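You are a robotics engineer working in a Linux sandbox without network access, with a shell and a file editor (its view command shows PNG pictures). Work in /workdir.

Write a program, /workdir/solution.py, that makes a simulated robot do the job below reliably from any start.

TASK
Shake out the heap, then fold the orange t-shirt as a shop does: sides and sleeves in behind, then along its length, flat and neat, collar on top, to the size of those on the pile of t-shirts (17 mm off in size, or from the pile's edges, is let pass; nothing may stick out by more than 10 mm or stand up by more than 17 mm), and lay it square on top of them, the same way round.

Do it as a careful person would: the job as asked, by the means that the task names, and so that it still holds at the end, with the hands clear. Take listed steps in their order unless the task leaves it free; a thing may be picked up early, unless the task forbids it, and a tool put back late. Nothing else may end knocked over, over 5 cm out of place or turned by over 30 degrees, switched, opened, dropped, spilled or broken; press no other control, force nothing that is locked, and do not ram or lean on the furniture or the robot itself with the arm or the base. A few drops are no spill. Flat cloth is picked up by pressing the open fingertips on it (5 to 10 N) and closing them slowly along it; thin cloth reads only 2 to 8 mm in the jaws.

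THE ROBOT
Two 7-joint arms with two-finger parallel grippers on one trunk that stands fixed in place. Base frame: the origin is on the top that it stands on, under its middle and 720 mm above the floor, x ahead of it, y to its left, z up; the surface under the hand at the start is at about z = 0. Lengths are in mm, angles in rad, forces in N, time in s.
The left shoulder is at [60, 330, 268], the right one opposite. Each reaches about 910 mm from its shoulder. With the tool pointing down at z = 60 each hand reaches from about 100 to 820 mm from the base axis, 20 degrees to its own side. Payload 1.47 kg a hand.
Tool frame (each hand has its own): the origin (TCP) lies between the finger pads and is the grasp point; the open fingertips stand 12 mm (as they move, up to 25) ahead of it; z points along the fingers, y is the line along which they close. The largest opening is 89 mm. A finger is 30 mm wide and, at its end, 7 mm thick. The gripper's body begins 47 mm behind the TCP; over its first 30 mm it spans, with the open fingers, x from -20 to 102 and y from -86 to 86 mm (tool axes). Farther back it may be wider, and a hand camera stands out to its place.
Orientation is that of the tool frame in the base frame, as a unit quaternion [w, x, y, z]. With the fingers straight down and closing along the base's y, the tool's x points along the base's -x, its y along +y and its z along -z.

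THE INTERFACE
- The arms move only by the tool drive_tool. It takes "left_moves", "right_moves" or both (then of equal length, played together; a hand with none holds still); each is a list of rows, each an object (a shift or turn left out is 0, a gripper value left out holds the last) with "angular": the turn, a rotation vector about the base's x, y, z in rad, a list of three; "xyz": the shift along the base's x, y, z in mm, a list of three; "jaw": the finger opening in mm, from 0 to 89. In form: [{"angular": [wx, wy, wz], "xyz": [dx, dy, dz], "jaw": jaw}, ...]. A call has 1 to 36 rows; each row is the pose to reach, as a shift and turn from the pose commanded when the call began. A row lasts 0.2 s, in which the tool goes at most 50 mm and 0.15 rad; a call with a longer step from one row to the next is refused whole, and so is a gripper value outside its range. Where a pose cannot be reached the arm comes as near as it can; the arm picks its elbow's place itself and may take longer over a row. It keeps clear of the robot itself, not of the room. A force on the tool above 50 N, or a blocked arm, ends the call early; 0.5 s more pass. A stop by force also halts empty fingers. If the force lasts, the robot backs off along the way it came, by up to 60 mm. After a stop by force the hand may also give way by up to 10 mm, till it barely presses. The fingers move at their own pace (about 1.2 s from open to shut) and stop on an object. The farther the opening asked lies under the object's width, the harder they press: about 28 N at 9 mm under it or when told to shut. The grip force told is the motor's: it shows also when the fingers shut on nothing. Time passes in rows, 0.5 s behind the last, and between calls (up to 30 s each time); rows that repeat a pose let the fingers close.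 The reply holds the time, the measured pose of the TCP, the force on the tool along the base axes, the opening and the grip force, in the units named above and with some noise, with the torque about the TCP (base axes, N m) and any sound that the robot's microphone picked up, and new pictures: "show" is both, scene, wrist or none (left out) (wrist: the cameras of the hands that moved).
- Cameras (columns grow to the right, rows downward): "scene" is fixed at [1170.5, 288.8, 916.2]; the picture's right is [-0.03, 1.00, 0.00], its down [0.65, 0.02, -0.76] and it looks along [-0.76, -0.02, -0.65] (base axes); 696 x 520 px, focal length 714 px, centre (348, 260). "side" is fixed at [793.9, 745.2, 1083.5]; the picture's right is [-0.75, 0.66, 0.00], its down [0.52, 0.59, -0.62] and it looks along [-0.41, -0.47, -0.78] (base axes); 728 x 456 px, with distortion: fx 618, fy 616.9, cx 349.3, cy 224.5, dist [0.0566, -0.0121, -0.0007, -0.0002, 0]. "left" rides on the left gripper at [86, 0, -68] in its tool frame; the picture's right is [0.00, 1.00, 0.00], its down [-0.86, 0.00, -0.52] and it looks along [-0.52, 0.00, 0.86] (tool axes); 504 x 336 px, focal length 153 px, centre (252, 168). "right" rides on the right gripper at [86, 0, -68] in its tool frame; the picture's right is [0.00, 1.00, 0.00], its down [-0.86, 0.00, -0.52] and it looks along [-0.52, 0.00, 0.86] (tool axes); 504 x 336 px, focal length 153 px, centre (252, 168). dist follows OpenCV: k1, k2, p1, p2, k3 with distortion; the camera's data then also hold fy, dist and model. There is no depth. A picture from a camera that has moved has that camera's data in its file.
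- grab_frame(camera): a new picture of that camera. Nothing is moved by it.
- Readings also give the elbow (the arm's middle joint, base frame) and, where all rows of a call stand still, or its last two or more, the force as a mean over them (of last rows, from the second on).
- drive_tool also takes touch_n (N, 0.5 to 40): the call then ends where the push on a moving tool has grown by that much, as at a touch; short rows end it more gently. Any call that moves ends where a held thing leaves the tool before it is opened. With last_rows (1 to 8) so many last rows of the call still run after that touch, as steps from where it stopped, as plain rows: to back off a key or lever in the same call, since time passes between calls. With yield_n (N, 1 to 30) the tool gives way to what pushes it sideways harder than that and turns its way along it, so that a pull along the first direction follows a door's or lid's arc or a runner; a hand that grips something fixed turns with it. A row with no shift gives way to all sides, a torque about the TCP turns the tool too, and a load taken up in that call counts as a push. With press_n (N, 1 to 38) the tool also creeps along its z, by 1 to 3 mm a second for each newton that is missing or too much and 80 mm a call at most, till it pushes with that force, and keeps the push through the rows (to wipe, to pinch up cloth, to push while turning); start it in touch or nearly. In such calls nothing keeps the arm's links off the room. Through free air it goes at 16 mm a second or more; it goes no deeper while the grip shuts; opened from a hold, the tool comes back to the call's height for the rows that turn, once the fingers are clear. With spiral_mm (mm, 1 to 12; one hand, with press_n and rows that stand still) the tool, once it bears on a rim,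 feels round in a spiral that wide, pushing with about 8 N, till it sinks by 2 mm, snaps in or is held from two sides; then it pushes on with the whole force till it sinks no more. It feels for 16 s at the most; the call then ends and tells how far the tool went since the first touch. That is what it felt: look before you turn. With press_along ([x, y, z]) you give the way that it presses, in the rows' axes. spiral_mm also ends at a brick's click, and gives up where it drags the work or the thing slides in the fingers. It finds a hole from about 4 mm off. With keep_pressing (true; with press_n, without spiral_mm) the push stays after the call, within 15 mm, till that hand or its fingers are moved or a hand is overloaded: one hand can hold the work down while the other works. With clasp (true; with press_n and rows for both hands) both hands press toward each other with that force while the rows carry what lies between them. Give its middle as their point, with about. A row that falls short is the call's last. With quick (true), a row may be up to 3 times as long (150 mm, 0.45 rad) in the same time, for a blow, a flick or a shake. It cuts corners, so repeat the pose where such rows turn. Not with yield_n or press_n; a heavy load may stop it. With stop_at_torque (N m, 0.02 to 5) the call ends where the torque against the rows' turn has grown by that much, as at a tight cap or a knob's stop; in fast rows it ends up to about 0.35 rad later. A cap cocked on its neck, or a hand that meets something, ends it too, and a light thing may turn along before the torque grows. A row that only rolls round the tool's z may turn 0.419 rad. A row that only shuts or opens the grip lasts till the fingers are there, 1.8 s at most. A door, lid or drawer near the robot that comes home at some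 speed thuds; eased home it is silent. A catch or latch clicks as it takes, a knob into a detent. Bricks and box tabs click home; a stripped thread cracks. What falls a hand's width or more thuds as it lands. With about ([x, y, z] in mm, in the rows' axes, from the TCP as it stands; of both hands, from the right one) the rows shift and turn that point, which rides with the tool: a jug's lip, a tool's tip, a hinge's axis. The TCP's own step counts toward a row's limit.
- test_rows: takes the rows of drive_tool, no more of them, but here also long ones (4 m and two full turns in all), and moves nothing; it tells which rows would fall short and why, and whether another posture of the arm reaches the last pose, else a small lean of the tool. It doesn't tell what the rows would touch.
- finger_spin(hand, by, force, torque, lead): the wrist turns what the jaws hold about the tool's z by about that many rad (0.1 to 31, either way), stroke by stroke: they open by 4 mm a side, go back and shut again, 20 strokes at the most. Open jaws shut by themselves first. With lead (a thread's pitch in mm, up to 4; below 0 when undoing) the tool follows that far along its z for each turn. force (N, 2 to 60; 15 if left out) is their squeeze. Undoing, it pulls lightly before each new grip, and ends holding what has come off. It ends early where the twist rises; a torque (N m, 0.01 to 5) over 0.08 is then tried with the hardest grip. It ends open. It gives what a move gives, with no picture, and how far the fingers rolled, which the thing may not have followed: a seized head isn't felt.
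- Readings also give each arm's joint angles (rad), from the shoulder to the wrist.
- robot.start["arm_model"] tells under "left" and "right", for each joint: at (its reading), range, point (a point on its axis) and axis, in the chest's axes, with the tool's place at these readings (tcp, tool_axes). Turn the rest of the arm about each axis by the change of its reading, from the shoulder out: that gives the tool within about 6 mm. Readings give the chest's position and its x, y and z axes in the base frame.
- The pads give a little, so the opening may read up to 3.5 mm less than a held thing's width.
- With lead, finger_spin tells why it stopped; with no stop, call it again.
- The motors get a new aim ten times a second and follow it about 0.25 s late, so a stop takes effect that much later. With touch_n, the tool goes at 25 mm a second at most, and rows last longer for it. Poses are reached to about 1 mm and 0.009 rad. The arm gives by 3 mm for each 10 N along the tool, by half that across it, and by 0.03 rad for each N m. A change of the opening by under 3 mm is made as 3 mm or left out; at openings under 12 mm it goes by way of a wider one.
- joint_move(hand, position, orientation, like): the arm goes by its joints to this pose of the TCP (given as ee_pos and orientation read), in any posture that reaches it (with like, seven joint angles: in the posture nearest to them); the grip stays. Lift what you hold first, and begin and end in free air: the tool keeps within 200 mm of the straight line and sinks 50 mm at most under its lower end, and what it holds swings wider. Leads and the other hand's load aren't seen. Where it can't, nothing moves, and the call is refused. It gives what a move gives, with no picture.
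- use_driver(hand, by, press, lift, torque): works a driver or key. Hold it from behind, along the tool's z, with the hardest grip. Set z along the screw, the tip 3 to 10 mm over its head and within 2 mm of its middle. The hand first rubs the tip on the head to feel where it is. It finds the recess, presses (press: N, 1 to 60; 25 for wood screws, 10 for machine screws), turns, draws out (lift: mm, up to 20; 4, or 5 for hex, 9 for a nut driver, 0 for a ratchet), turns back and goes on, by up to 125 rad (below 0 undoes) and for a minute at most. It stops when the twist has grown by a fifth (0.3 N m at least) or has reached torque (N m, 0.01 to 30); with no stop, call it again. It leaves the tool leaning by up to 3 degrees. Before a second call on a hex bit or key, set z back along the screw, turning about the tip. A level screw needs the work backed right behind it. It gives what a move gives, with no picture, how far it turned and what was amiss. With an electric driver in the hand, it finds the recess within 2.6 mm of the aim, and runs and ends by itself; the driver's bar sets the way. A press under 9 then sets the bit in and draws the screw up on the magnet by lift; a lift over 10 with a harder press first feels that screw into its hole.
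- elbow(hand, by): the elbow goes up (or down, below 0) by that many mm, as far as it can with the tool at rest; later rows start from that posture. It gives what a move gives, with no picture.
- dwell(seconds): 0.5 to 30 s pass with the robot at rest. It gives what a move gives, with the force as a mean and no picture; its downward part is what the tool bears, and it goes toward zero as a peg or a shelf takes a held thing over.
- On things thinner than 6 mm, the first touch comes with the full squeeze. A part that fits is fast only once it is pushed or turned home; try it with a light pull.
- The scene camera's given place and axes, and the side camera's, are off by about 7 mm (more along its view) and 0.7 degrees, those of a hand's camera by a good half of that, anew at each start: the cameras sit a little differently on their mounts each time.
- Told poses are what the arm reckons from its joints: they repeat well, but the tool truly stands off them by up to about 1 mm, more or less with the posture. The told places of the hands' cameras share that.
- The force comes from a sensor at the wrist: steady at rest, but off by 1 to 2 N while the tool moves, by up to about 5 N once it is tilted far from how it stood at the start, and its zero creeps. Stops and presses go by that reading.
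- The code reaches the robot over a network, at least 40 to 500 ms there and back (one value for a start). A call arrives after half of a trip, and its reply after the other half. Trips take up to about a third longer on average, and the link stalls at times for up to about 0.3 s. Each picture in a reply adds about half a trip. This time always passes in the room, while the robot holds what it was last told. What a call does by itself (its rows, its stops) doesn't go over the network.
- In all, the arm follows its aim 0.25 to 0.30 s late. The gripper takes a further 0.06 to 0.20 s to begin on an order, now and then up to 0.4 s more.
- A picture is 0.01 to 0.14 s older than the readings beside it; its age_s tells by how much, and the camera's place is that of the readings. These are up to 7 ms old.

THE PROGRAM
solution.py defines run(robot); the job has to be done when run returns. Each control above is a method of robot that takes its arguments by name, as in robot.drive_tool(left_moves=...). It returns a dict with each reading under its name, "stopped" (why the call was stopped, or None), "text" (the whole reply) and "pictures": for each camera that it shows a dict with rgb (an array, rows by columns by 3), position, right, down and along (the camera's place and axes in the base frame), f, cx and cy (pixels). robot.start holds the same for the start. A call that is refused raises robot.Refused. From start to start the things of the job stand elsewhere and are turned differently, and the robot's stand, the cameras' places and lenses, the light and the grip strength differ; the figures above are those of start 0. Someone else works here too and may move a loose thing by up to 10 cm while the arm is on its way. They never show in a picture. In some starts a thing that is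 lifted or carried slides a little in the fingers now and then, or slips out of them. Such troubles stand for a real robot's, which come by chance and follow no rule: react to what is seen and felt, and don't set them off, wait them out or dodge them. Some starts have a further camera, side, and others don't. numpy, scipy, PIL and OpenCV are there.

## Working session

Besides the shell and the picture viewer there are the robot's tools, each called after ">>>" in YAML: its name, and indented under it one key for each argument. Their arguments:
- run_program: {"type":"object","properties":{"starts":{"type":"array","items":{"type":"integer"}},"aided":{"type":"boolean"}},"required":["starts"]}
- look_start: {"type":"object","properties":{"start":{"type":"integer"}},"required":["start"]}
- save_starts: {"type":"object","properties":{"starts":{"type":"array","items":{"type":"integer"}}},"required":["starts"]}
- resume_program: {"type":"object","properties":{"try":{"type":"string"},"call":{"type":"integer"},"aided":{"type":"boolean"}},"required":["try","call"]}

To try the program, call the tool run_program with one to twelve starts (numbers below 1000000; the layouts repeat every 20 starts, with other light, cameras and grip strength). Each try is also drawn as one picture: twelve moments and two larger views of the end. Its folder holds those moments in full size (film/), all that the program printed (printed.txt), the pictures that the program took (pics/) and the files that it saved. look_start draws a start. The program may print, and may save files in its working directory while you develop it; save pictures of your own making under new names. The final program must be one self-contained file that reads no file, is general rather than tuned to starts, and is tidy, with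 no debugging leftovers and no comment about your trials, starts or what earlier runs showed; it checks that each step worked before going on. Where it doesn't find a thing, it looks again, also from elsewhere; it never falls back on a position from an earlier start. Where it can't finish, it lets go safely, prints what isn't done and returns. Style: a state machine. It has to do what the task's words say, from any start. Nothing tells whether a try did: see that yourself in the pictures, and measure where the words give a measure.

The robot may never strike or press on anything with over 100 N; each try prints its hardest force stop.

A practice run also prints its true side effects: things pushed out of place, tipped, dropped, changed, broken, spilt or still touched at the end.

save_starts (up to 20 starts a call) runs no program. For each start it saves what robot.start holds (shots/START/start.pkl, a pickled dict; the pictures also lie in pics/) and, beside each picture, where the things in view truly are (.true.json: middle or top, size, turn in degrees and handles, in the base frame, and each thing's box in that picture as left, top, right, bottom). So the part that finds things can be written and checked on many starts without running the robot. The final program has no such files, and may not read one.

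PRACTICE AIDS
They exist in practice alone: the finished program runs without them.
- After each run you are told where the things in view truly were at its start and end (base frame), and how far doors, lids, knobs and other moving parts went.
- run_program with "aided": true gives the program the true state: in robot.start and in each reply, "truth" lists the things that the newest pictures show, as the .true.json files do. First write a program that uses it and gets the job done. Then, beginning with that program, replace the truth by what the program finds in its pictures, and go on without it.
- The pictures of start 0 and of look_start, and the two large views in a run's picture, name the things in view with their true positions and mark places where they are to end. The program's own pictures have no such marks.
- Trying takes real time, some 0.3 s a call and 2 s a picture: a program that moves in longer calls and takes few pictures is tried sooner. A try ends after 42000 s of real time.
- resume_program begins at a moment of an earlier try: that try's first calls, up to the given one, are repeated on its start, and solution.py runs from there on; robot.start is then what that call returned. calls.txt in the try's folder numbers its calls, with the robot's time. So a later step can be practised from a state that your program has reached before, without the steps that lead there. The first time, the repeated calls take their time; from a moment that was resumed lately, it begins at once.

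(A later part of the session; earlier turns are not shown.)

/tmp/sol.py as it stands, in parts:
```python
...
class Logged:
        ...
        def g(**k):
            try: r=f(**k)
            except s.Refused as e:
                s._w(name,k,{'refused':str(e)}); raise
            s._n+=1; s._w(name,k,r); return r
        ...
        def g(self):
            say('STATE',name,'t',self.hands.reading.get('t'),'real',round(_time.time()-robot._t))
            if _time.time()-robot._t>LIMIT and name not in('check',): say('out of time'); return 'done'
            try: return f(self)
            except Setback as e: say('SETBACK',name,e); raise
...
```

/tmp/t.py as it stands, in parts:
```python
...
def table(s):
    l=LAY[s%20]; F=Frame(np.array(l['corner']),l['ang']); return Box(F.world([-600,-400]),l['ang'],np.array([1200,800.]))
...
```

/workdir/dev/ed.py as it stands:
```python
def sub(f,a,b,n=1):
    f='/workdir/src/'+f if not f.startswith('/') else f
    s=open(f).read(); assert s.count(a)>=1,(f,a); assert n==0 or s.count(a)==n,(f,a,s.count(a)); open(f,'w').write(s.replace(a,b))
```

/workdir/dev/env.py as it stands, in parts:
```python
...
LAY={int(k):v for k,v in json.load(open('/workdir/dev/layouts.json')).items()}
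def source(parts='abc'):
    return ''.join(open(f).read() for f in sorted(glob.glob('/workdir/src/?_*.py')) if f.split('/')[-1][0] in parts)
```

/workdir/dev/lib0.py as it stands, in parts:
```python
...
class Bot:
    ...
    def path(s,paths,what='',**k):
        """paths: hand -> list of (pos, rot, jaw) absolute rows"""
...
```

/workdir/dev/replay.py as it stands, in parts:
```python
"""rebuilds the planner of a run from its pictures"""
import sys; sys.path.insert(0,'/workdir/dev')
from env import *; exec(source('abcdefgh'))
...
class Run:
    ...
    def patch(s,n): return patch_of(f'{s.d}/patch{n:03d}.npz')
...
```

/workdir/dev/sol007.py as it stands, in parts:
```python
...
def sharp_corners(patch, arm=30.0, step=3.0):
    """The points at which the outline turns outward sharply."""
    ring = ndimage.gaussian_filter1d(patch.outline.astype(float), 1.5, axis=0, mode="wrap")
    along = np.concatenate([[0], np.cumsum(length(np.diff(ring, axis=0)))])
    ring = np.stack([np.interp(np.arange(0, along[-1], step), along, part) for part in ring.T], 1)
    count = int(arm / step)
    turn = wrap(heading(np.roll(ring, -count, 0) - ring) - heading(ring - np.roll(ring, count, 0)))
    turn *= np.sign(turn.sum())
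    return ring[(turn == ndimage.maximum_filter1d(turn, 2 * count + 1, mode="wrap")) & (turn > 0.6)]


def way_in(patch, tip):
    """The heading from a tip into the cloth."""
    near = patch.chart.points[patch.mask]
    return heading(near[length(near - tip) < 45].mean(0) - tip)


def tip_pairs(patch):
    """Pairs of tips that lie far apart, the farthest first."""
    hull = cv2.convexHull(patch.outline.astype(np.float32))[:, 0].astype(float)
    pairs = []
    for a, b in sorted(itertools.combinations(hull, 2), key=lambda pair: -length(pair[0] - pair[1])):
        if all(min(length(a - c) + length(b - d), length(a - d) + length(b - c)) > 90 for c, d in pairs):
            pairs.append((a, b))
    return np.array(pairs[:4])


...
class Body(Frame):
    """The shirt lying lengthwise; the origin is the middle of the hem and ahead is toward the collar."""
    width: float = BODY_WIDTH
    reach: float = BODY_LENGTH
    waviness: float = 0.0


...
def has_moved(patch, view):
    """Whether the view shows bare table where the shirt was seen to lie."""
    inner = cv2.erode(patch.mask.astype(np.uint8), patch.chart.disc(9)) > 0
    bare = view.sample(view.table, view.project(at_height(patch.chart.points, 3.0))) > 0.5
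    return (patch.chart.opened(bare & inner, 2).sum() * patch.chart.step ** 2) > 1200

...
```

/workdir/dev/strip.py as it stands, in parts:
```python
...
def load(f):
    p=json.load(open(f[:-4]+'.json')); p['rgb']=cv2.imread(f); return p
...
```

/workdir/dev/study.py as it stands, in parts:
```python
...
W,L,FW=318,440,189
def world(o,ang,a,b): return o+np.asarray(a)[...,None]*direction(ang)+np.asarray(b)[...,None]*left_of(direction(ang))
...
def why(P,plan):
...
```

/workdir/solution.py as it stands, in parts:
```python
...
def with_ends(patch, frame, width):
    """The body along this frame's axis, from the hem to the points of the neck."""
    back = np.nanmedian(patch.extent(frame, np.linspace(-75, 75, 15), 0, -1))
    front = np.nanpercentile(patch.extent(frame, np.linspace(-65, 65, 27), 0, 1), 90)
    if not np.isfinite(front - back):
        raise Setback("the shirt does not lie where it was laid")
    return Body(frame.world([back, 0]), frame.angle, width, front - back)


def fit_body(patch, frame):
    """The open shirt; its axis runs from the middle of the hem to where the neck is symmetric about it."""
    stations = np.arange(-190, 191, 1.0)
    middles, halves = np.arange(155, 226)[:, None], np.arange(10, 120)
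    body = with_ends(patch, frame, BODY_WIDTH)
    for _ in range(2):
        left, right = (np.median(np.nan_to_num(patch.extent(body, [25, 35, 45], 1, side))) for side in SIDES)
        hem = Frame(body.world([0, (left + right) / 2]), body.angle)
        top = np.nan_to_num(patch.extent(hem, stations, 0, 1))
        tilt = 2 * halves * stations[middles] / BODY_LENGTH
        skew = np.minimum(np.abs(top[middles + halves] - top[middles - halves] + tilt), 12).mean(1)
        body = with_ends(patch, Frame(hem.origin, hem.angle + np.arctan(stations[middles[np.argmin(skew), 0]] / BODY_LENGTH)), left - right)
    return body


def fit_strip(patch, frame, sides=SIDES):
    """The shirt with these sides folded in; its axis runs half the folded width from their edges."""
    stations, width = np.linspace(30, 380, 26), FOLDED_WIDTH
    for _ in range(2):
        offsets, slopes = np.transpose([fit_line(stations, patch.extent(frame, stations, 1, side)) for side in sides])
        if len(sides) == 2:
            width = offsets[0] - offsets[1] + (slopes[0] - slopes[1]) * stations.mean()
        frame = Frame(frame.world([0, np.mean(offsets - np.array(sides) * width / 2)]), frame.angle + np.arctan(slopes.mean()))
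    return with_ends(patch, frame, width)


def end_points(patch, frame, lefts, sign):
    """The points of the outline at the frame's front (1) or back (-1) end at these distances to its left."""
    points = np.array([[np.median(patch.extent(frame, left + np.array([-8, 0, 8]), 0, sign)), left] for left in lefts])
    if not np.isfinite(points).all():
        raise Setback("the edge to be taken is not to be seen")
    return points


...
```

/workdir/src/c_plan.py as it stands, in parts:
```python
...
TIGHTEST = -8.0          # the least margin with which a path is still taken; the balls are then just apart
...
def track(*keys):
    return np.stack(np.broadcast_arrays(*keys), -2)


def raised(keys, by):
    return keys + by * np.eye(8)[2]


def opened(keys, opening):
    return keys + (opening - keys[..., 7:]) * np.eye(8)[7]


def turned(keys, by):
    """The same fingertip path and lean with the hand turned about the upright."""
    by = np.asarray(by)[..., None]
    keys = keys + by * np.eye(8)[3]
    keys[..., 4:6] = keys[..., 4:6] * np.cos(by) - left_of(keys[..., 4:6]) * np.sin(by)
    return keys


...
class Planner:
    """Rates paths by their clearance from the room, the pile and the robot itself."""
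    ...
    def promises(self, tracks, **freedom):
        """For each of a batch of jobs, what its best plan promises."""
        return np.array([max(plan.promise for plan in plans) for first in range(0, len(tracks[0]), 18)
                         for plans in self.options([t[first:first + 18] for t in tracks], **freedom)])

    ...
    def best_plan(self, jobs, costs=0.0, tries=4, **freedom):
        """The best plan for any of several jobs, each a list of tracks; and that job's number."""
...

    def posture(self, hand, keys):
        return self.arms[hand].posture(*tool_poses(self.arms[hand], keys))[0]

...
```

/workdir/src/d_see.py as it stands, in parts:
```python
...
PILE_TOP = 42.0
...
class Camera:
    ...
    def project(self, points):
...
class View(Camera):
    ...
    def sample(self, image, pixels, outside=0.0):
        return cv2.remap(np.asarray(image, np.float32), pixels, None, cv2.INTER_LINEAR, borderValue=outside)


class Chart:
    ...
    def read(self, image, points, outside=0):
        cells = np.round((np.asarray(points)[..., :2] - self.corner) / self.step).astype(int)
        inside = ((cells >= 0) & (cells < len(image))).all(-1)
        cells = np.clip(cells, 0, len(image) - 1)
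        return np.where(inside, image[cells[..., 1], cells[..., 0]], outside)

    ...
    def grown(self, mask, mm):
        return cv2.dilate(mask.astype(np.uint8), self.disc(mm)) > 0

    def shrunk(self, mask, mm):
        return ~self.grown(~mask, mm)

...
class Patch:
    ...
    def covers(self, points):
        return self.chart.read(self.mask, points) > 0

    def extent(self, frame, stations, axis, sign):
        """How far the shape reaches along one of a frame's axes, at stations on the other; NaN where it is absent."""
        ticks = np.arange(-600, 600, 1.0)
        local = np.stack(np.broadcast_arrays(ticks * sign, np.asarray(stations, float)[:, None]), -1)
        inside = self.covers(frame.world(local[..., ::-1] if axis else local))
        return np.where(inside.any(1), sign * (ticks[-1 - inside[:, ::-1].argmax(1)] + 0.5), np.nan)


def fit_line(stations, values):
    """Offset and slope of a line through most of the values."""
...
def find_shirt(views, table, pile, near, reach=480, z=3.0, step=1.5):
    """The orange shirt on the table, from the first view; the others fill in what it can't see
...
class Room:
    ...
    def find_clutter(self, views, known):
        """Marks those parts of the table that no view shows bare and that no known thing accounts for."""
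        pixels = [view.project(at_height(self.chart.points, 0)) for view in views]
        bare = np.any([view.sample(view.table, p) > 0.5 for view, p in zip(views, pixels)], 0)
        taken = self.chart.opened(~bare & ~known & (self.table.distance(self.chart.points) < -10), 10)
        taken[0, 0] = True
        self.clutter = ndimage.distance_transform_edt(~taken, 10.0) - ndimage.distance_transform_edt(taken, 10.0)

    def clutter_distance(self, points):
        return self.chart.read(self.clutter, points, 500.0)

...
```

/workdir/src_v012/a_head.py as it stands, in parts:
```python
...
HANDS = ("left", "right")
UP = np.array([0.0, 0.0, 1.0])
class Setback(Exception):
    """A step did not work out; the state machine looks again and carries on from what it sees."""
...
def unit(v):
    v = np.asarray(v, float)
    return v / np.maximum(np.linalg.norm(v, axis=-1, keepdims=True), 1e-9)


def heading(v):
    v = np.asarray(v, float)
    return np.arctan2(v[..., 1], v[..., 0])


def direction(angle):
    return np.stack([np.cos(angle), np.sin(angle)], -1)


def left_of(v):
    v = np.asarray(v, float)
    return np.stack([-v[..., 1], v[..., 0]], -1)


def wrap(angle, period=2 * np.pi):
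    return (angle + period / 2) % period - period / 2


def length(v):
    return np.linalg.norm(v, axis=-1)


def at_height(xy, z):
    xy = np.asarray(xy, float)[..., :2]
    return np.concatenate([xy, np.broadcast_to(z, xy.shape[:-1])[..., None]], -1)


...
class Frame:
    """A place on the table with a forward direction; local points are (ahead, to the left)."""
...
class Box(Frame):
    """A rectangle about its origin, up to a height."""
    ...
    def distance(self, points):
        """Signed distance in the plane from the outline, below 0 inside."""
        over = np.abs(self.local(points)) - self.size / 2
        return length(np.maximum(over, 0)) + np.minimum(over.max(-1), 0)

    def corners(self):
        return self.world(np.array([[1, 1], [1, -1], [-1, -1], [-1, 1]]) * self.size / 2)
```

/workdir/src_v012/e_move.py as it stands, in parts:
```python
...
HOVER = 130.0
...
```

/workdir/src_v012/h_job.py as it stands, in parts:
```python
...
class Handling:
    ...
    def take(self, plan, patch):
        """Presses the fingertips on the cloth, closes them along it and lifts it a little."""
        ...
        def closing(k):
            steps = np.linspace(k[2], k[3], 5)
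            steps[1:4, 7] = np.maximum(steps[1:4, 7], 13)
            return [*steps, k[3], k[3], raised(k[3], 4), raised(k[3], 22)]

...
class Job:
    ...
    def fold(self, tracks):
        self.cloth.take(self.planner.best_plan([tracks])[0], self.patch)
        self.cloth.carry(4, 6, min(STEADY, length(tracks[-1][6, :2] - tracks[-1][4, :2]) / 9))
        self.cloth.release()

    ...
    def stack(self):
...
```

View /workdir/view/a.png

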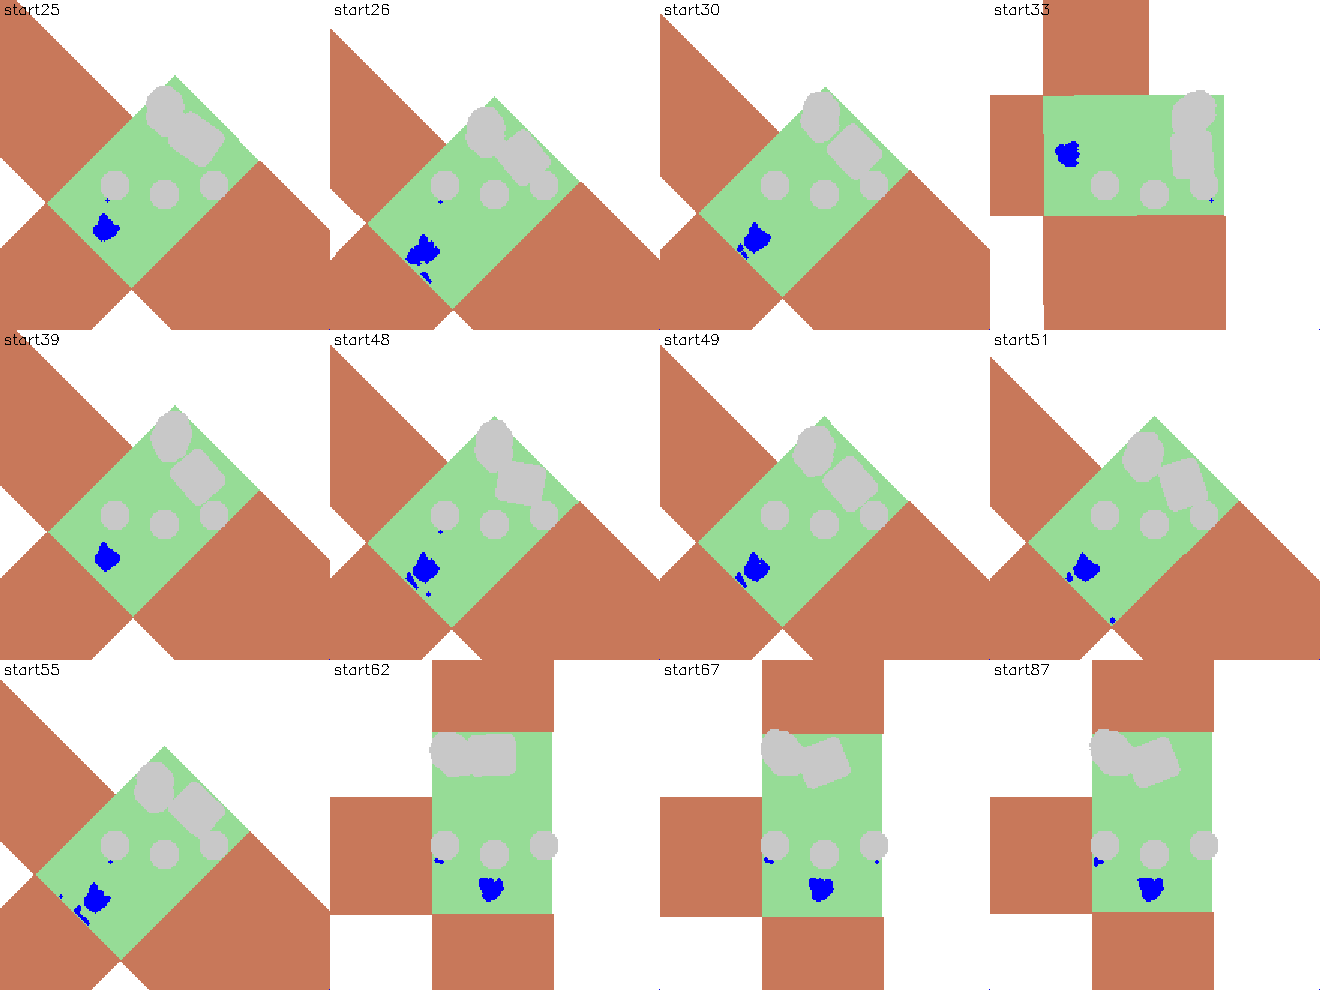

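```bash
cd /workdir; cat > src/f_shape.py <<'E'

# ---------------------------------------------------------------- the shirt's shape

BODY_WIDTH, BODY_LENGTH = 318.0, 440.0
FOLDED_WIDTH = 184.0
SLEEVE_TIP = np.array([322.0, 225.0])
PRINT_STATION = 290.0    # from the hem to the middle of the print
SIDES = (1, -1)          # to the left and to the right of a frame


def sharp_corners(patch, arm=30.0, step=3.0):
    """The points at which the outline turns outward sharply."""
    ring = ndimage.gaussian_filter1d(patch.outline.astype(float), 1.5, axis=0, mode="wrap")
    along = np.concatenate([[0], np.cumsum(length(np.diff(ring, axis=0)))])
    ring = np.stack([np.interp(np.arange(0, along[-1], step), along, part) for part in ring.T], 1)
    count = int(arm / step)
    turn = wrap(heading(np.roll(ring, -count, 0) - ring) - heading(ring - np.roll(ring, count, 0)))
    turn *= np.sign(turn.sum())
    return ring[(turn == ndimage.maximum_filter1d(turn, 2 * count + 1, mode="wrap")) & (turn > 0.6)]


def way_in(patch, tip):
    """The heading from a tip into the cloth."""
    near = patch.chart.points[patch.mask]
    return heading(near[length(near - tip) < 45].mean(0) - tip)


def tip_pairs(patch):
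    """Pairs of tips that lie far apart, the farthest first."""
    hull = cv2.convexHull(patch.outline.astype(np.float32))[:, 0].astype(float)
    pairs = []
    for a, b in sorted(itertools.combinations(hull, 2), key=lambda pair: -length(pair[0] - pair[1])):
        if all(min(length(a - c) + length(b - d), length(a - d) + length(b - c)) > 90 for c, d in pairs):
            pairs.append((a, b))
    return np.array(pairs[:4])


def grid(aheads, lefts):
    return np.stack(np.meshgrid(aheads, lefts), -1).reshape(-1, 2)


def find_hems(patch):
    """Straight edges as long as the hem with square corners, the likeliest first, as frames that point into the cloth."""
    found = []
    for a, b in itertools.permutations(sharp_corners(patch), 2):
        half = length(b - a) / 2
        frame = Frame((a + b) / 2, heading(left_of(b - a)))
        across, along = np.linspace(12 - half, half - 12, 24), np.arange(10, 150, 10.0)
        edge = np.nan_to_num(patch.extent(frame, across, 0, -1), nan=50)
        offset, slope = fit_line(across, edge)
        if not 0.8 < 2 * half / BODY_WIDTH < 1.1 or abs(offset) > 30 or abs(slope) > 0.2:
            continue
        frame = Frame(frame.world([offset, 0]), frame.angle - np.arctan(slope))
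        filled, before = (patch.covers(frame.world(grid(ahead, across))).mean() for ahead in (along + 4, [-16.0]))
        beside = [patch.covers(frame.world(grid(along, [side * (half + 18)]))).mean() for side in SIDES]
        crooked = np.percentile(np.abs(edge - offset - slope * across), 85) / 40 + abs(offset) / 100
        likeness = filled - before - crooked - 0.3 * min(beside) - 0.15 * max(beside) - abs(2 * half / BODY_WIDTH - 0.98)
        if likeness > 0.55:
            found.append((likeness, frame))
    return [frame for _, frame in sorted(found, key=lambda hem: -hem[0])]


def lies_face_up(patch, hem):
    """Whether the print shows at its place above the hem; on a yoke that lies folded over, it is nearer."""
    reach = np.nanmedian(patch.extent(hem, np.linspace(-110, 110, 23), 0, 1))
    place = hem.world(grid(PRINT_STATION + np.arange(-55, -15, 2.0), np.arange(-60, 61, 2.0)))
    return reach > PRINT_STATION - 13 and patch.chart.read(patch.print_mask, place).mean() > 0.02


def end_points(patch, frame, lefts, sign):
    """The points of the outline at the frame's front (1) or back (-1) end at these distances to its left."""
    points = np.array([[np.median(patch.extent(frame, left + np.array([-8, 0, 8]), 0, sign)), left] for left in lefts])
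    if not np.isfinite(points).all():
        raise Setback("the edge to be taken is not to be seen")
    return points


def hem_grips(patch, frame, inset=20.0):
    """Points on the hem, a finger's width from its left and right ends, in the frame."""
    ends = [np.nanmedian(patch.extent(frame, [22, 30, 38], 1, side)) - side * inset for side in SIDES]
    return end_points(patch, frame, ends, -1)


@dataclass
class Body(Frame):
    """The shirt lying lengthwise; the origin is the middle of the hem and ahead is toward the collar."""
    width: float = BODY_WIDTH
    reach: float = BODY_LENGTH


def with_ends(patch, frame, width):
    """The body along this frame's axis, from the hem to the points of the neck."""
    back = np.nanmedian(patch.extent(frame, np.linspace(-75, 75, 15), 0, -1))
    front = np.nanpercentile(patch.extent(frame, np.linspace(-65, 65, 27), 0, 1), 90)
    if not np.isfinite(front - back):
        raise Setback("the shirt does not lie where it was laid")
    return Body(frame.world([back, 0]), frame.angle, width, front - back)


def fit_body(patch, frame):
    """The open shirt; its axis runs from the middle of the hem to where the neck is symmetric about it."""
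    stations, across = np.arange(-190, 191, 1.0), np.linspace(-130, 130, 27)
    middles, halves = np.arange(190 - 18, 191 + 18)[:, None], np.arange(10, 120)
    body = with_ends(patch, frame, BODY_WIDTH)
    for _ in range(2):
        left, right = (np.median(np.nan_to_num(patch.extent(body, [25, 35, 45], 1, side))) for side in SIDES)
        hem = Frame(body.world([0, (left + right) / 2]), body.angle - fit_line(across, patch.extent(body, across, 0, -1))[1])
        top = np.nan_to_num(patch.extent(hem, stations, 0, 1))
        tilt = 2 * halves * stations[middles] / BODY_LENGTH
        skew = np.minimum(np.abs(top[middles + halves] - top[middles - halves] + tilt), 12).mean(1)
        body = with_ends(patch, Frame(hem.origin, hem.angle + stations[middles[np.argmin(skew), 0]] / BODY_LENGTH), left - right)
    return body


def fit_strip(patch, frame, sides):
    """The shirt with these sides folded in; its axis runs half the folded width from their edges."""
    stations, width, sides = np.linspace(30, 380, 26), FOLDED_WIDTH, np.array(sides)
    for _ in range(2):
        offsets, slopes = np.transpose([fit_line(stations, patch.extent(frame, stations, 1, side)) for side in sides])
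        if len(sides) == 2:
            width = sides @ (offsets + slopes * stations.mean())
        frame = Frame(frame.world([0, np.mean(offsets - sides * width / 2)]), frame.angle + np.arctan(slopes.mean()))
    return with_ends(patch, frame, width)


def flap_grips(patch, body, side):
    """Where one side of the shirt still lies out: for the hem's corner and for the sleeve, if they do,
    the points at which it may be taken (in the body's frame) and what each choice costs."""
    stations = np.arange(0, body.reach + 30, 3.0)
    out = ndimage.median_filter(np.nan_to_num(side * patch.extent(body, stations, 1, side)), 7, mode="nearest")
    upper = stations > 0.55 * body.reach
    tip = stations[upper & (out > out[upper].max() - 5)].mean()
    parts = []
    for choices in (np.array([30, 55, 85, 120]), tip + np.array([10, -10, 28, -28, 46, 64])):
        reach = np.interp(choices, stations, out)
        grips = [(np.array([station, side * far]), 0.6 * max(reach.max() - far - 10, 0) + 0.15 * abs(station - choices[0]))
                 for station, far in zip(choices, reach) if far > FOLDED_WIDTH / 2 + 28]
        parts += [grips] if grips else []
    return parts


def body_lies_open(body, slack):
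    return abs(body.width / BODY_WIDTH - 1) < 2 * slack and abs(body.reach / BODY_LENGTH - 1) < slack


def has_moved(patch, view):
    """Whether the view shows bare table where the shirt was seen to lie."""
    bare = view.sample(view.table, view.project(at_height(patch.chart.points, 3.0))) > 0.5
    return patch.chart.opened(bare & patch.chart.shrunk(patch.mask, 9), 2).sum() * patch.chart.step ** 2 > 1200


def moved_along(frame, before, after):
    """Where a frame on the shirt has got to when the shirt has been shifted and turned as a whole."""
    points = before.chart.points[before.mask][::37] - before.centre
    move = max((Frame(after.centre, turn) for turn in np.arange(-0.8, 0.8, 0.02)),
               key=lambda move: after.covers(move.world(points)).sum())
    return replace(frame, origin=move.world(frame.origin - before.centre), angle=frame.angle + move.angle)
E
cat > src/g_paths.py <<'E'

# ---------------------------------------------------------------- paths for handling cloth
# Every track begins with the four keys that take an edge and ends with the four that let it go.

GIVE = 3.2               # how far below a surface the hand aims so as to press on it
TIPS_HANG, TIPS_SPAN = 300.0, 390.0    # of a shirt that is held by its sleeves
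SHAKE_HEIGHT = 520.0
DRAGS = (0.0, 70.0, 140.0, 200.0, 250.0)
# a fold springs back, so these are laid that much beyond where they are to lie
CORNER_LEAD, SLEEVE_LEAD, HEM_LEAD = 12.0, 14.0, 8.0
PACKET_INSET = 25.0      # from the packet's sides to the middle of the fingers


@dataclass(frozen=True)
class Pinch:
    """How an edge is taken or let go. The jaws meet at depth inside it; the open hand comes down with its middle
    at start, first slides on by tuck, and goes up by rise as it shuts. With a lean, the outer finger is the lower one."""
    opening: float
    start: float
    depth: float
    height: float
    lean: float = 0.0
    tuck: float = 0.0
    rise: float = 0.0

    def keys(self, edge, inward, base=0.0, free=0.0):
        down, slid, shut = (key(edge + inside * direction(inward), base + self.height - GIVE, inward, self.lean, 0.0, free, opening)
                            for inside, opening in ((self.start, self.opening), (self.start + self.tuck, self.opening), (self.depth, 0)))
        return [key(down[..., :2], base + HOVER, inward, self.lean / 2, 0.0, 1.0, self.opening), down, slid, raised(shut, self.rise)]

    def release_keys(self, edge, inward, closing, base):
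        """The keys in reverse, with the hand facing the way that is nearest to closing."""
        half_turns = np.pi * np.round((closing - inward) / np.pi)
        return [turned(keys, half_turns) for keys in self.keys(edge, inward, base + GIVE, free=1)[::-1]]


TAKE_TIP = Pinch(44, 28, 28, 4)
TAKE_EDGE = Pinch(36, 8, 24, 2.5)
TAKE_STRIP = Pinch(42, 10, 28, 1, 0.1, rise=2)
TAKE_PACKET = Pinch(54, 13, 35, 0, 0.2, rise=6)
DROP_TIP = Pinch(36, 0, 0, PILE_TOP + 18)
DROP_HEM = Pinch(28, 6, 24, 0, 0.5, 10)
DROP_FLAP = Pinch(28, 4, 24, 0, 0.7, 16)
DROP_STRIP = Pinch(28, 2, 28, 0, 0.7, 20)
DROP_PACKET = Pinch(28, -6, 35, 3, 0.6, 30)


def fold_track(take, drop, edge, goal, base, drawn=None):
    """An edge is taken, first drawn out if so asked, and folded over to the goal."""
    inward, drawn = heading(goal - edge), edge if drawn is None else drawn
    height = 0.9 * (length(goal - drawn) / 2 - take.depth) + 8
    return track(*take.keys(edge, inward), key(drawn + take.depth * direction(inward), 12 + length(drawn - edge) / 7, inward),
                 key((drawn + goal) / 2, height, inward, free=np.clip(height / 150, 0, 1)),
                 *drop.release_keys(goal, inward + np.pi, inward, base))


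def hang_tracks(take, drop, edges, inwards, toward, goals, trailing, hang, lead, base=0.0):
    """Lifts cloth by two grips (the left hand's first) till it hangs, and lays it down again so that it trails from the goals."""
    before, after = (wrap(heading(pair[0] - pair[1]) - np.pi / 2) for pair in (edges, goals))
    turn = after - before
    taken = [take.keys(edge, inward) for edge, inward in zip(edges, inwards)]
    lifted = [keys[-1][..., :2] + 0.5 * hang * direction(toward) for keys in taken]
    run_up = [goal + (hang + drop.depth + lead) * direction(trailing) for goal in goals]
    middle = (np.mean(lifted, 0) + np.mean(run_up, 0) + np.mean(goals, 0)) / 3
    tracks = []
    for keys, inward, goal, up, begin in zip(taken, inwards, goals, lifted, run_up):
        first, last = up - np.mean(lifted, 0), begin - np.mean(run_up, 0)
        midway = (length(first) + length(last))[..., None] / 2 * direction(heading(first) + turn / 2)
        tracks.append(track(*keys, key(up, 0.75 * hang, inward, free=1),
                            key(middle + midway, base + 1.1 * hang + 50, inward + turn / 2, free=1),
                            key(begin, base + hang + 5, inward + turn, free=1),
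                            *drop.release_keys(goal, trailing, inward + turn, base)))
    return tracks


def tips_tracks(tips, inwards, place):
    """From two tips of the heap to a lay that leaves the hem at the place's origin."""
    goals = place.world([TIPS_HANG, TIPS_SPAN / 2]), place.world([TIPS_HANG, -TIPS_SPAN / 2])
    swap = goals[0][..., 1:] < goals[1][..., 1:]
    goals = np.where(swap, goals[1], goals[0]), np.where(swap, goals[0], goals[1])
    tracks = hang_tracks(TAKE_TIP, DROP_TIP, tips, inwards, heading(place.origin - np.mean(tips, 0)), goals,
                         place.angle + np.pi, TIPS_HANG, 20)
    for keys in tracks:
        keys[..., 4, :3] = keys[..., 3, :3] + 220 * UP
        keys[..., 5, 2] = SHAKE_HEIGHT
        keys[..., 7:, 3:7] = keys[..., 6:7, 3:7]
    return tracks


def hem_tracks(grips, inward, place, sides):
    """From the hem's corners (the left hand's first) to a lay with these on the given sides of the place."""
    half = length(grips[0] - grips[1]) / 2
    return hang_tracks(TAKE_EDGE, DROP_HEM, grips, (inward, inward), inward,
                       [place.world([0, side * half]) for side in sides], place.angle, BODY_LENGTH - TAKE_EDGE.depth, 20)


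def flap_tracks(body, grips, base=6.0):
    """Folds points of a side edge, given in the body's frame, in over the back; base is what a sleeve comes to lie on."""
    tracks = []
    for station, out in grips:
        lead, under = (SLEEVE_LEAD, base) if station > BODY_LENGTH / 2 else (CORNER_LEAD, 6.0)
        tracks.append(fold_track(TAKE_EDGE, DROP_FLAP, body.world([station, out]),
                                 body.world([station, np.sign(out) * (FOLDED_WIDTH - lead) - out]), under))
    return tracks


def hem_over_tracks(strip, hems, reach, drag):
    """Draws the strip back by two points of its hem, given in its frame, and folds these up to the collar."""
    return [fold_track(TAKE_STRIP, DROP_STRIP, strip.world([a, b]), strip.world([reach + HEM_LEAD - drag, b]),
                       14, strip.world([a - drag, b])) for a, b in hems]


def stack_jobs(packet, pile, grips, take=TAKE_PACKET):
    """The ways to turn the packet over onto the pile by the corners of its open end, where the fingers hold all
    its layers together. It is set on its fold at the pile's back edge and tipped forward from there."""
    hang, jobs = packet.size[0] - take.depth, []
    inward, drop = packet.angle + np.pi, replace(DROP_PACKET, depth=take.depth)
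    for order in (grips, grips[::-1]):
        jobs.append([])
        for keys in hang_tracks(take, drop, [packet.world(grip) for grip in order], (inward, inward), inward,
                                [pile.world(np.multiply(grip, [1, -1])) for grip in order], pile.angle + np.pi, hang, -15, PILE_TOP):
            keys[..., 5:7, 4] = keys[..., 7:8, 4] * [0.3, 0.85]
            keys[..., 6, 2] += 10
            tipping = raised(0.38 * keys[..., 6, :] + 0.62 * keys[..., 7, :], 0.2 * hang)
            jobs[-1].append(np.concatenate([keys[..., :7, :], tipping[..., None, :], keys[..., 7:, :]], -2))
    return jobs


class Places:
    """Rates the places on the table where the shirt might lie, as frames at the middle of its hem."""

    def __init__(self, planner):
        self.planner, self.folding = planner, None
        x, y, angle = np.meshgrid(np.arange(160, 560, 15.0), np.arange(-330, 331, 15.0), np.radians(np.arange(0, 360, 6.0)))
        self.all = Frame(np.stack([x.ravel(), y.ravel()], 1), angle.ravel())

    def _intrusions(self, places, points):
        """How far these points of the shirt lie on the pile, beyond the table, and against the robot or other things."""
        room, ahead, left, worst = self.planner.room, places.ahead, places.left, -np.inf
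        for a, b in points:
            at = places.origin + a * ahead + b * left
            against = np.maximum(-self.planner.foot_distance(at), 20 - room.clutter_distance(at))
            worst = np.maximum(worst, [-self.planner.pile.distance(at), room.table.distance(at), against])
        return worst

    def _shortlist(self, reach, parts, count, surcharge=0.0):
        """The places at which the parts (points, room that they need, weights) lie best; and what they cost."""
        places = Frame(self.all.origin - reach / 2 * self.all.ahead, self.all.angle)
        cost = sum(np.array(weights) @ np.maximum(self._intrusions(places, points) + room, 0) for points, room, weights in parts)
        chosen, crowded = [], cost + surcharge
        for _ in range(count):
            chosen.append(np.argmin(crowded))
            apart = np.hypot(length(self.all.origin - self.all.origin[chosen[-1]]), 200 * wrap(places.angle - places.angle[chosen[-1]]))
            crowded += 25 * np.exp(-(apart / 40) ** 2) + 1e3 * (apart == 0)
        return Frame(places.origin[chosen], places.angle[chosen]), cost[chosen]

    def _choose(self, places, batches, turns):
        """The best place and its plan, from batches of (tracks for all places, their costs)."""
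        jobs = [job for tracks, _ in batches for job in zip(*tracks)]
        plan, best = self.planner.best_of_many(jobs, np.concatenate([cost for _, cost in batches]), orders=[HANDS], turns=turns)
        place = best % len(places.angle)
        return Frame(places.origin[place], places.angle[place]), plan

    def plan_shaking(self, tips, inwards):
        """The right hand rather takes the tip that lies more to the right and, of two in line, the farther one."""
        places, costs = self.for_shaking()
        batches = [(tips_tracks(tips[::order], inwards[::order], places), costs - 15 * order * unit(tips[0] - tips[1]) @ direction(1.8))
                   for order in (1, -1)]
        return self._choose(places, batches, np.array([0, 1, 0.5, -0.5]) * np.pi)

    def plan_spreading(self, grips, inward, face_up):
        """Lays the shirt face down at a place for folding; grips are the hem's left and right corners."""
        self.folding = self.folding or self.for_folding()
        places, costs = self.folding
        sides = np.array(SIDES) * (-1 if face_up else 1)
        return self._choose(places, [(hem_tracks(grips[::order], inward, places, sides[::order]), costs) for order in (1, -1)], (0.0, np.pi))

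    def plan_turning(self, grips, inward):
        """Lays the shirt crosswise before the robot, from where either hand can take either corner of its hem."""
        places, costs = self.for_shaking(100 * np.abs(np.cos(self.all.angle)))
        return self._choose(places, [(hem_tracks(grips[::order], inward, places, SIDES[::way]), costs)
                                     for order in (1, -1) for way in (1, -1)], (0.0, np.pi))

    def for_shaking(self, surcharge=0.0):
        """Places at which the shirt can trail from its sleeves and be taken up by its hem."""
        half = BODY_WIDTH / 2
        places, cost = self._shortlist(TIPS_HANG, [
            (grid([-25, 30, 60], [-half - 10, -80, 0, 80, half + 10]), 15, (1, 1, 1)),
            (grid(np.linspace(60, TIPS_HANG, 5), np.linspace(-half, half, 7)), 0, (0.7, 0.3, 3)),
            (grid([TIPS_HANG], [-TIPS_SPAN / 2, TIPS_SPAN / 2]), 10, (0.3, 0.3, 3))], 60, surcharge)
        taking = [track(*TAKE_EDGE.keys(places.world([20, side * (half - 20)]), places.angle)) for side in SIDES]
        return places, cost - self.planner.promises(taking)

    def for_folding(self):
        """Places at which the shirt can be laid out, folded and turned over onto the pile."""
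        half, line, along = BODY_WIDTH / 2, FOLDED_WIDTH / 2, np.linspace(0, BODY_LENGTH, 12)
        grips = np.array([[40, half], SLEEVE_TIP])
        carrying_turn = np.abs(wrap(self.planner.pile.angle + np.pi - self.all.angle))
        places, cost = self._shortlist(BODY_LENGTH, [
            (grid(along, [-line, -30, 30, line]), 8, (1, 1, 1)),
            (grid(0.95 * along, [-half, half]), 0, (0.25, 0.25, 1)),
            (np.vstack([grips, grips * [1, -1]]), 12, (1, 1, 1)),
            (grid([300, 360, 420], [-225, 225]), 0, (0.15, 0.15, 0.2))], 70, 200 * np.maximum(carrying_turn - 1.7, 0))
        scores = [self.planner.promises(flap_tracks(places, grips * [1, side])) for side in SIDES]
        scores.append(np.max([self._length_promises(places, drag) for drag in DRAGS[::2]], 0))
        return places, cost - np.minimum(scores, 8).sum(0)

    def _after_folding(self, strips, reach, drag):
        """The ways to stack the packets that these strips will make, and what the packets' places cost."""
        size = np.array([reach / 2 + 6, FOLDED_WIDTH])
        packet = Box(strips.world([reach - drag - size[0] / 2, 0]), strips.angle, size)
        grips = grid([size[0] / 2], np.array(SIDES) * (size[1] / 2 - PACKET_INSET))
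        outline = grid(np.linspace(-0.5, 0.6, 5) * size[0], [-size[1] / 2, size[1] / 2])
        cost = 0.03 * drag + np.array([1.5, 0.7, 1]) @ np.maximum(self._intrusions(packet, outline) + 5, 0)
        return stack_jobs(packet, self.planner.pile, grips), cost

    def _length_promises(self, strips, drag):
        jobs, cost = self._after_folding(strips, BODY_LENGTH, drag)
        hems = grid([0.0], np.array(SIDES) * (FOLDED_WIDTH / 2 - 24))
        return np.minimum(self.planner.promises(hem_over_tracks(strips, hems, BODY_LENGTH, drag)),
                          np.max([self.planner.promises(job, orders=[HANDS]) for job in jobs], 0)) - cost

    def plan_length_fold(self, strip, hems):
        """How far the strip is best drawn back so that it can be folded and then stacked, and the plan for the fold."""
        options = []
        for drag in DRAGS:
            jobs, cost = self._after_folding(strip, strip.reach, drag)
            plan = self.planner.best_plan([hem_over_tracks(strip, hems, strip.reach, drag)], tries=2)[0]
            if plan.margin >= TIGHTEST:
                cost -= self.planner.best_plan(jobs, tries=3, orders=[HANDS])[0].score
            options.append((plan.score - cost - 1e3 * (plan.margin < TIGHTEST), drag, plan))
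        return max(options, key=lambda option: option[0])[1:]
E
cat > /tmp/edit2.py <<'E'
import sys; sys.path.insert(0,'/workdir/dev')
from ed import sub
sub('c_plan.py','''    def posture(self, hand, keys):
''','''    def best_of_many(self, jobs, costs, **freedom):
        """The same for so many jobs that only the most promising ones are looked into."""
        few = np.argsort(costs - self.promises([np.array(role) for role in zip(*jobs)], **freedom))[:6]
        plan, number = self.best_plan([jobs[i] for i in few], costs[few], **freedom)
        return plan, few[number]

    def foot_distance(self, points):
        """How far points on the table are from where the robot stands on it."""
        feet = [(arm.shoulder[:2], 66) for arm in self.arms.values()] + [(np.array([5.0, 0.0]), 50)]
        return np.min([length(points - centre) - radius for centre, radius in feet], 0)

    def posture(self, hand, keys):
''')
E
python3 /tmp/edit2.py
cat > /tmp/ch.py <<'E'
exec(open('/workdir/dev/replay.py').read())
RoomP=Room
exec(open('/workdir/dev/study.py').read().split("exec(source('abc'))")[1].split('W,L,FW')[0]); RoomT=Room; Room=RoomP
def setup(s):
    if isinstance(s,str):
        R=Run(s); P=R.P; room=P.room; V=[v for h,v in R.V][::-1]; p=find_shirt(V,room.table,R.pile,[400,0],600,step=3.); pts=room.chart.points
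        room.find_clutter(V,room.chart.grown(p.covers(pts),50)|(R.pile.distance(pts)<50)|(P.foot_distance(pts)<50)); return P
    l=LAY[s]; P=Planner(pickle.load(open(f'shots/{s}/start.pkl','rb'))); P.room=RoomT(l); P.room.clutter_distance=lambda p:500+0*p[...,0]
    P.pile=Box(np.array(l['pile'])*1.,np.radians(l['pyaw']+90),np.array([235.,198]),42)
    P.room.table=Box(P.room.F.world([-600,-400]),l['ang'],np.array([1200,800.])); P.room.rack=Box(P.room.F.world([-531-400+25,357]),l['ang'],np.array([800,714.])); return P
def chain(P,F):
    pl=Places(P); t=time.time(); F=Body(F.origin,F.angle,318,432)
    for side in SIDES:
        G=[(np.array([a,side*159.]),np.array([c,side*d])) for a in(30,55,85,120) for c,d in((325,215),(305,205),(345,200))]
        p,n=P.best_of_many([flap_tracks(F,g) for g in G],np.array([.15*(g[0][0]-30)+.6*(215-abs(g[1][1])) for g in G])); print('   side',side,n,why(P,p))
    d,p=pl.plan_length_fold(F,grid([0.],[66.,-66])); print('   half',d,why(P,p))
    jobs,c=pl._after_folding(F,432,d); p,n=P.best_plan(jobs,orders=[HANDS]); print('   stack',round(c),why(P,p),np.round([k[-4,4] for k in p.keys.values()],2),f'{time.time()-t:.0f}s',flush=True)
if __name__=='__main__':
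  for s in sys.argv[1:]:
    P=setup(int(s) if s.isdigit() else s); t=time.time(); places,cost=Places(P).for_folding(); i=np.argmin(cost); F=Frame(places.origin[i],places.angle[i])
    print('==',s,np.round(F.origin),round(np.degrees(F.angle)),'cost',round(cost[i]),f'{time.time()-t:.0f}s'); chain(P,F)
E
(python3 /tmp/ch.py 0 1 2 3 4 5 6 7 8 9 > /tmp/o1.txt 2>&1 &  python3 /tmp/ch.py 10 11 12 13 14 15 16 17 18 19 > /tmp/o2.txt 2>&1; wait); cat /tmp/o1.txt /tmp/o2.txt | cut -c1-150
```

```text
== 0 [243. 189.] 264 cost 135 9s
   side 1 3 13/7 lr 
   side -1 4 -49/13 lr l:room -49@0.0 r:post -20@1.0 r:pile -27@8.0 arms -9@2.0
   half 140.0 9/2 lr 
   stack 4 14/1 lr  [ 0.61 -0.58] 40s
== 1 [480.  74.] 168 cost 79 9s
   side 1 0 6/1 rl 
   side -1 0 -4/1 rl l:room -4@0.6
   half 250.0 6/1 rl 
   stack 8 13/1 lr  [-0.6  -0.59] 40s
== 2 [438. 254.] 252 cost 21 10s
   side 1 0 9/1 lr 
   side -1 0 8/1 lr 
   half 0.0 7/13 lr 
   stack 0 13/3 lr  [0.75 0.46] 29s
== 3 [189. 140.] 282 cost 173 10s
   side 1 0 6/2 lr 
   side -1 3 -27/6 lr l:post -27@2.0 l:room -27@0.0 r:joint -3@2.0 r:self -27@0.0 arms -1@0.4
   half 0.0 4/4 lr arms 4@5.9
   stack 33 9/3 lr  [0.38 0.48] 23s
== 4 [471.  40.] 150 cost 113 10s
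   side 1 4 6/148 lr 
   side -1 0 -19/2 rl l:room -19@1.0
   half 200.0 13/1 rl 
   stack 6 10/2 lr  [-0.53 -0.69] 40s
== 5 [559.   7.] 174 cost 67 10s
   side 1 0 6/1 rl 
   side -1 0 17/1 rl 
   half 140.0 13/2 rl 
   stack 15 9/4 lr  [0.6 0.6] 39s
== 6 [436.  31.] 156 cost 156 11s
   side 1 1 6/8 rl 
   side -1 2 -7/12 rl l:room -7@0.8
   half 250.0 10/1 rl 
   stack 8 12/1 lr  [-0.6  -0.59] 44s
== 7 [317. 129.] 276 cost 24 9s
   side 1 0 10/1 lr 
   side -1 3 6/5 lr 
   half 200.0 13/1 lr 
   stack 6 17/2 lr  [ 0.6 -0.6] 33s
== 8 [504.  52.] 162 cost 92 9s
   side 1 0 14/1 rl 
   side -1 4 13/102 lr 
   half 200.0 10/1 rl 
   stack 6 10/3 lr  [-0.7  -0.58] 64s
== 9 [576. -65.] 150 cost 65 10s
   side 1 0 13/1 rl 
   side -1 1 3/7 rl l:room 3@3.5
   half 0.0 12/1 rl 
   stack 0 13/1 lr  [-0.6 -0.6] 18s
== 10 [576. -65.] 150 cost 61 11s
   side 1 0 13/1 rl 
   side -1 0 1/1 rl l:room 1@3.5
   half 70.0 12/1 rl 
   stack 2 13/1 lr  [-0.6 -0.6] 23s
== 11 [481.  16.] 156 cost 59 11s
   side 1 0 6/1 rl 
   side -1 0 2/1 rl l:room 2@2.0
   half 200.0 10/1 rl 
   stack 6 14/1 lr  [-0.6 -0.6] 26s
== 12 [474.  67.] 162 cost 69 10s
   side 1 0 6/1 rl 
   side -1 1 4/8 rl 
   half 200.0 11/1 rl 
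   stack 6 6/1 lr  [-0.6  -0.59] 27s
== 13 [370.  50.] 90 cost 22 12s
   side 1 2 15/10 rl 
   side -1 0 10/1 rl 
   half 250.0 18/1 rl 
   stack 8 12/1 lr  [-0.6  -0.59] 31s
== 14 [390.  89.] 168 cost 188 10s
   side 1 1 -17/10 rl l:post -17@4.2 l:pile 3@4.0
   side -1 4 -26/14 rl l:joint 1@3.0 l:self -26@0.0 l:room -22@0.6
   half 250.0 13/1 rl 
   stack 8 -14/2 lr l:joint 1@3.0 l:self 0@2.0 arms -14@1.0 [-0.63 -0.6 ] 52s
== 15 [529.  22.] 174 cost 59 10s
   side 1 0 6/1 rl 
   side -1 0 17/1 rl 
   half 200.0 13/3 rl 
   stack 6 10/2 lr  [-0.6  -0.61] 36s
== 16 [514.  37.] 174 cost 103 10s
   side 1 0 6/1 rl 
   side -1 0 17/1 rl 
   half 200.0 13/2 rl 
   stack 6 6/2 lr  [-0.68 -0.6 ] 39s
== 17 [390.  89.] 168 cost 195 12s
   side 1 1 -15/12 rl l:post -15@4.3
   side -1 0 -59/1 rl l:joint -10@3.0 l:self -45@4.0 l:post -47@8.0 l:room -59@0.4
   half 250.0 13/1 rl 
   stack 8 -2/4 lr arms -2@2.0 [-0.63 -0.62] 53s
== 18 [525.  44.] 168 cost 68 10s
   side 1 0 6/1 rl 
   side -1 0 13/1 rl 
   half 200.0 13/1 rl 
   stack 6 12/1 lr  [-0.59 -0.6 ] 36s
== 19 [606. -95.] 150 cost 55 14s
   side 1 0 6/1 rl 
   side -1 1 -16/7 rl l:room -16@0.6
   half 0.0 11/1 rl 
   stack 0 13/1 lr  [-0.6  -0.59] 24s
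```

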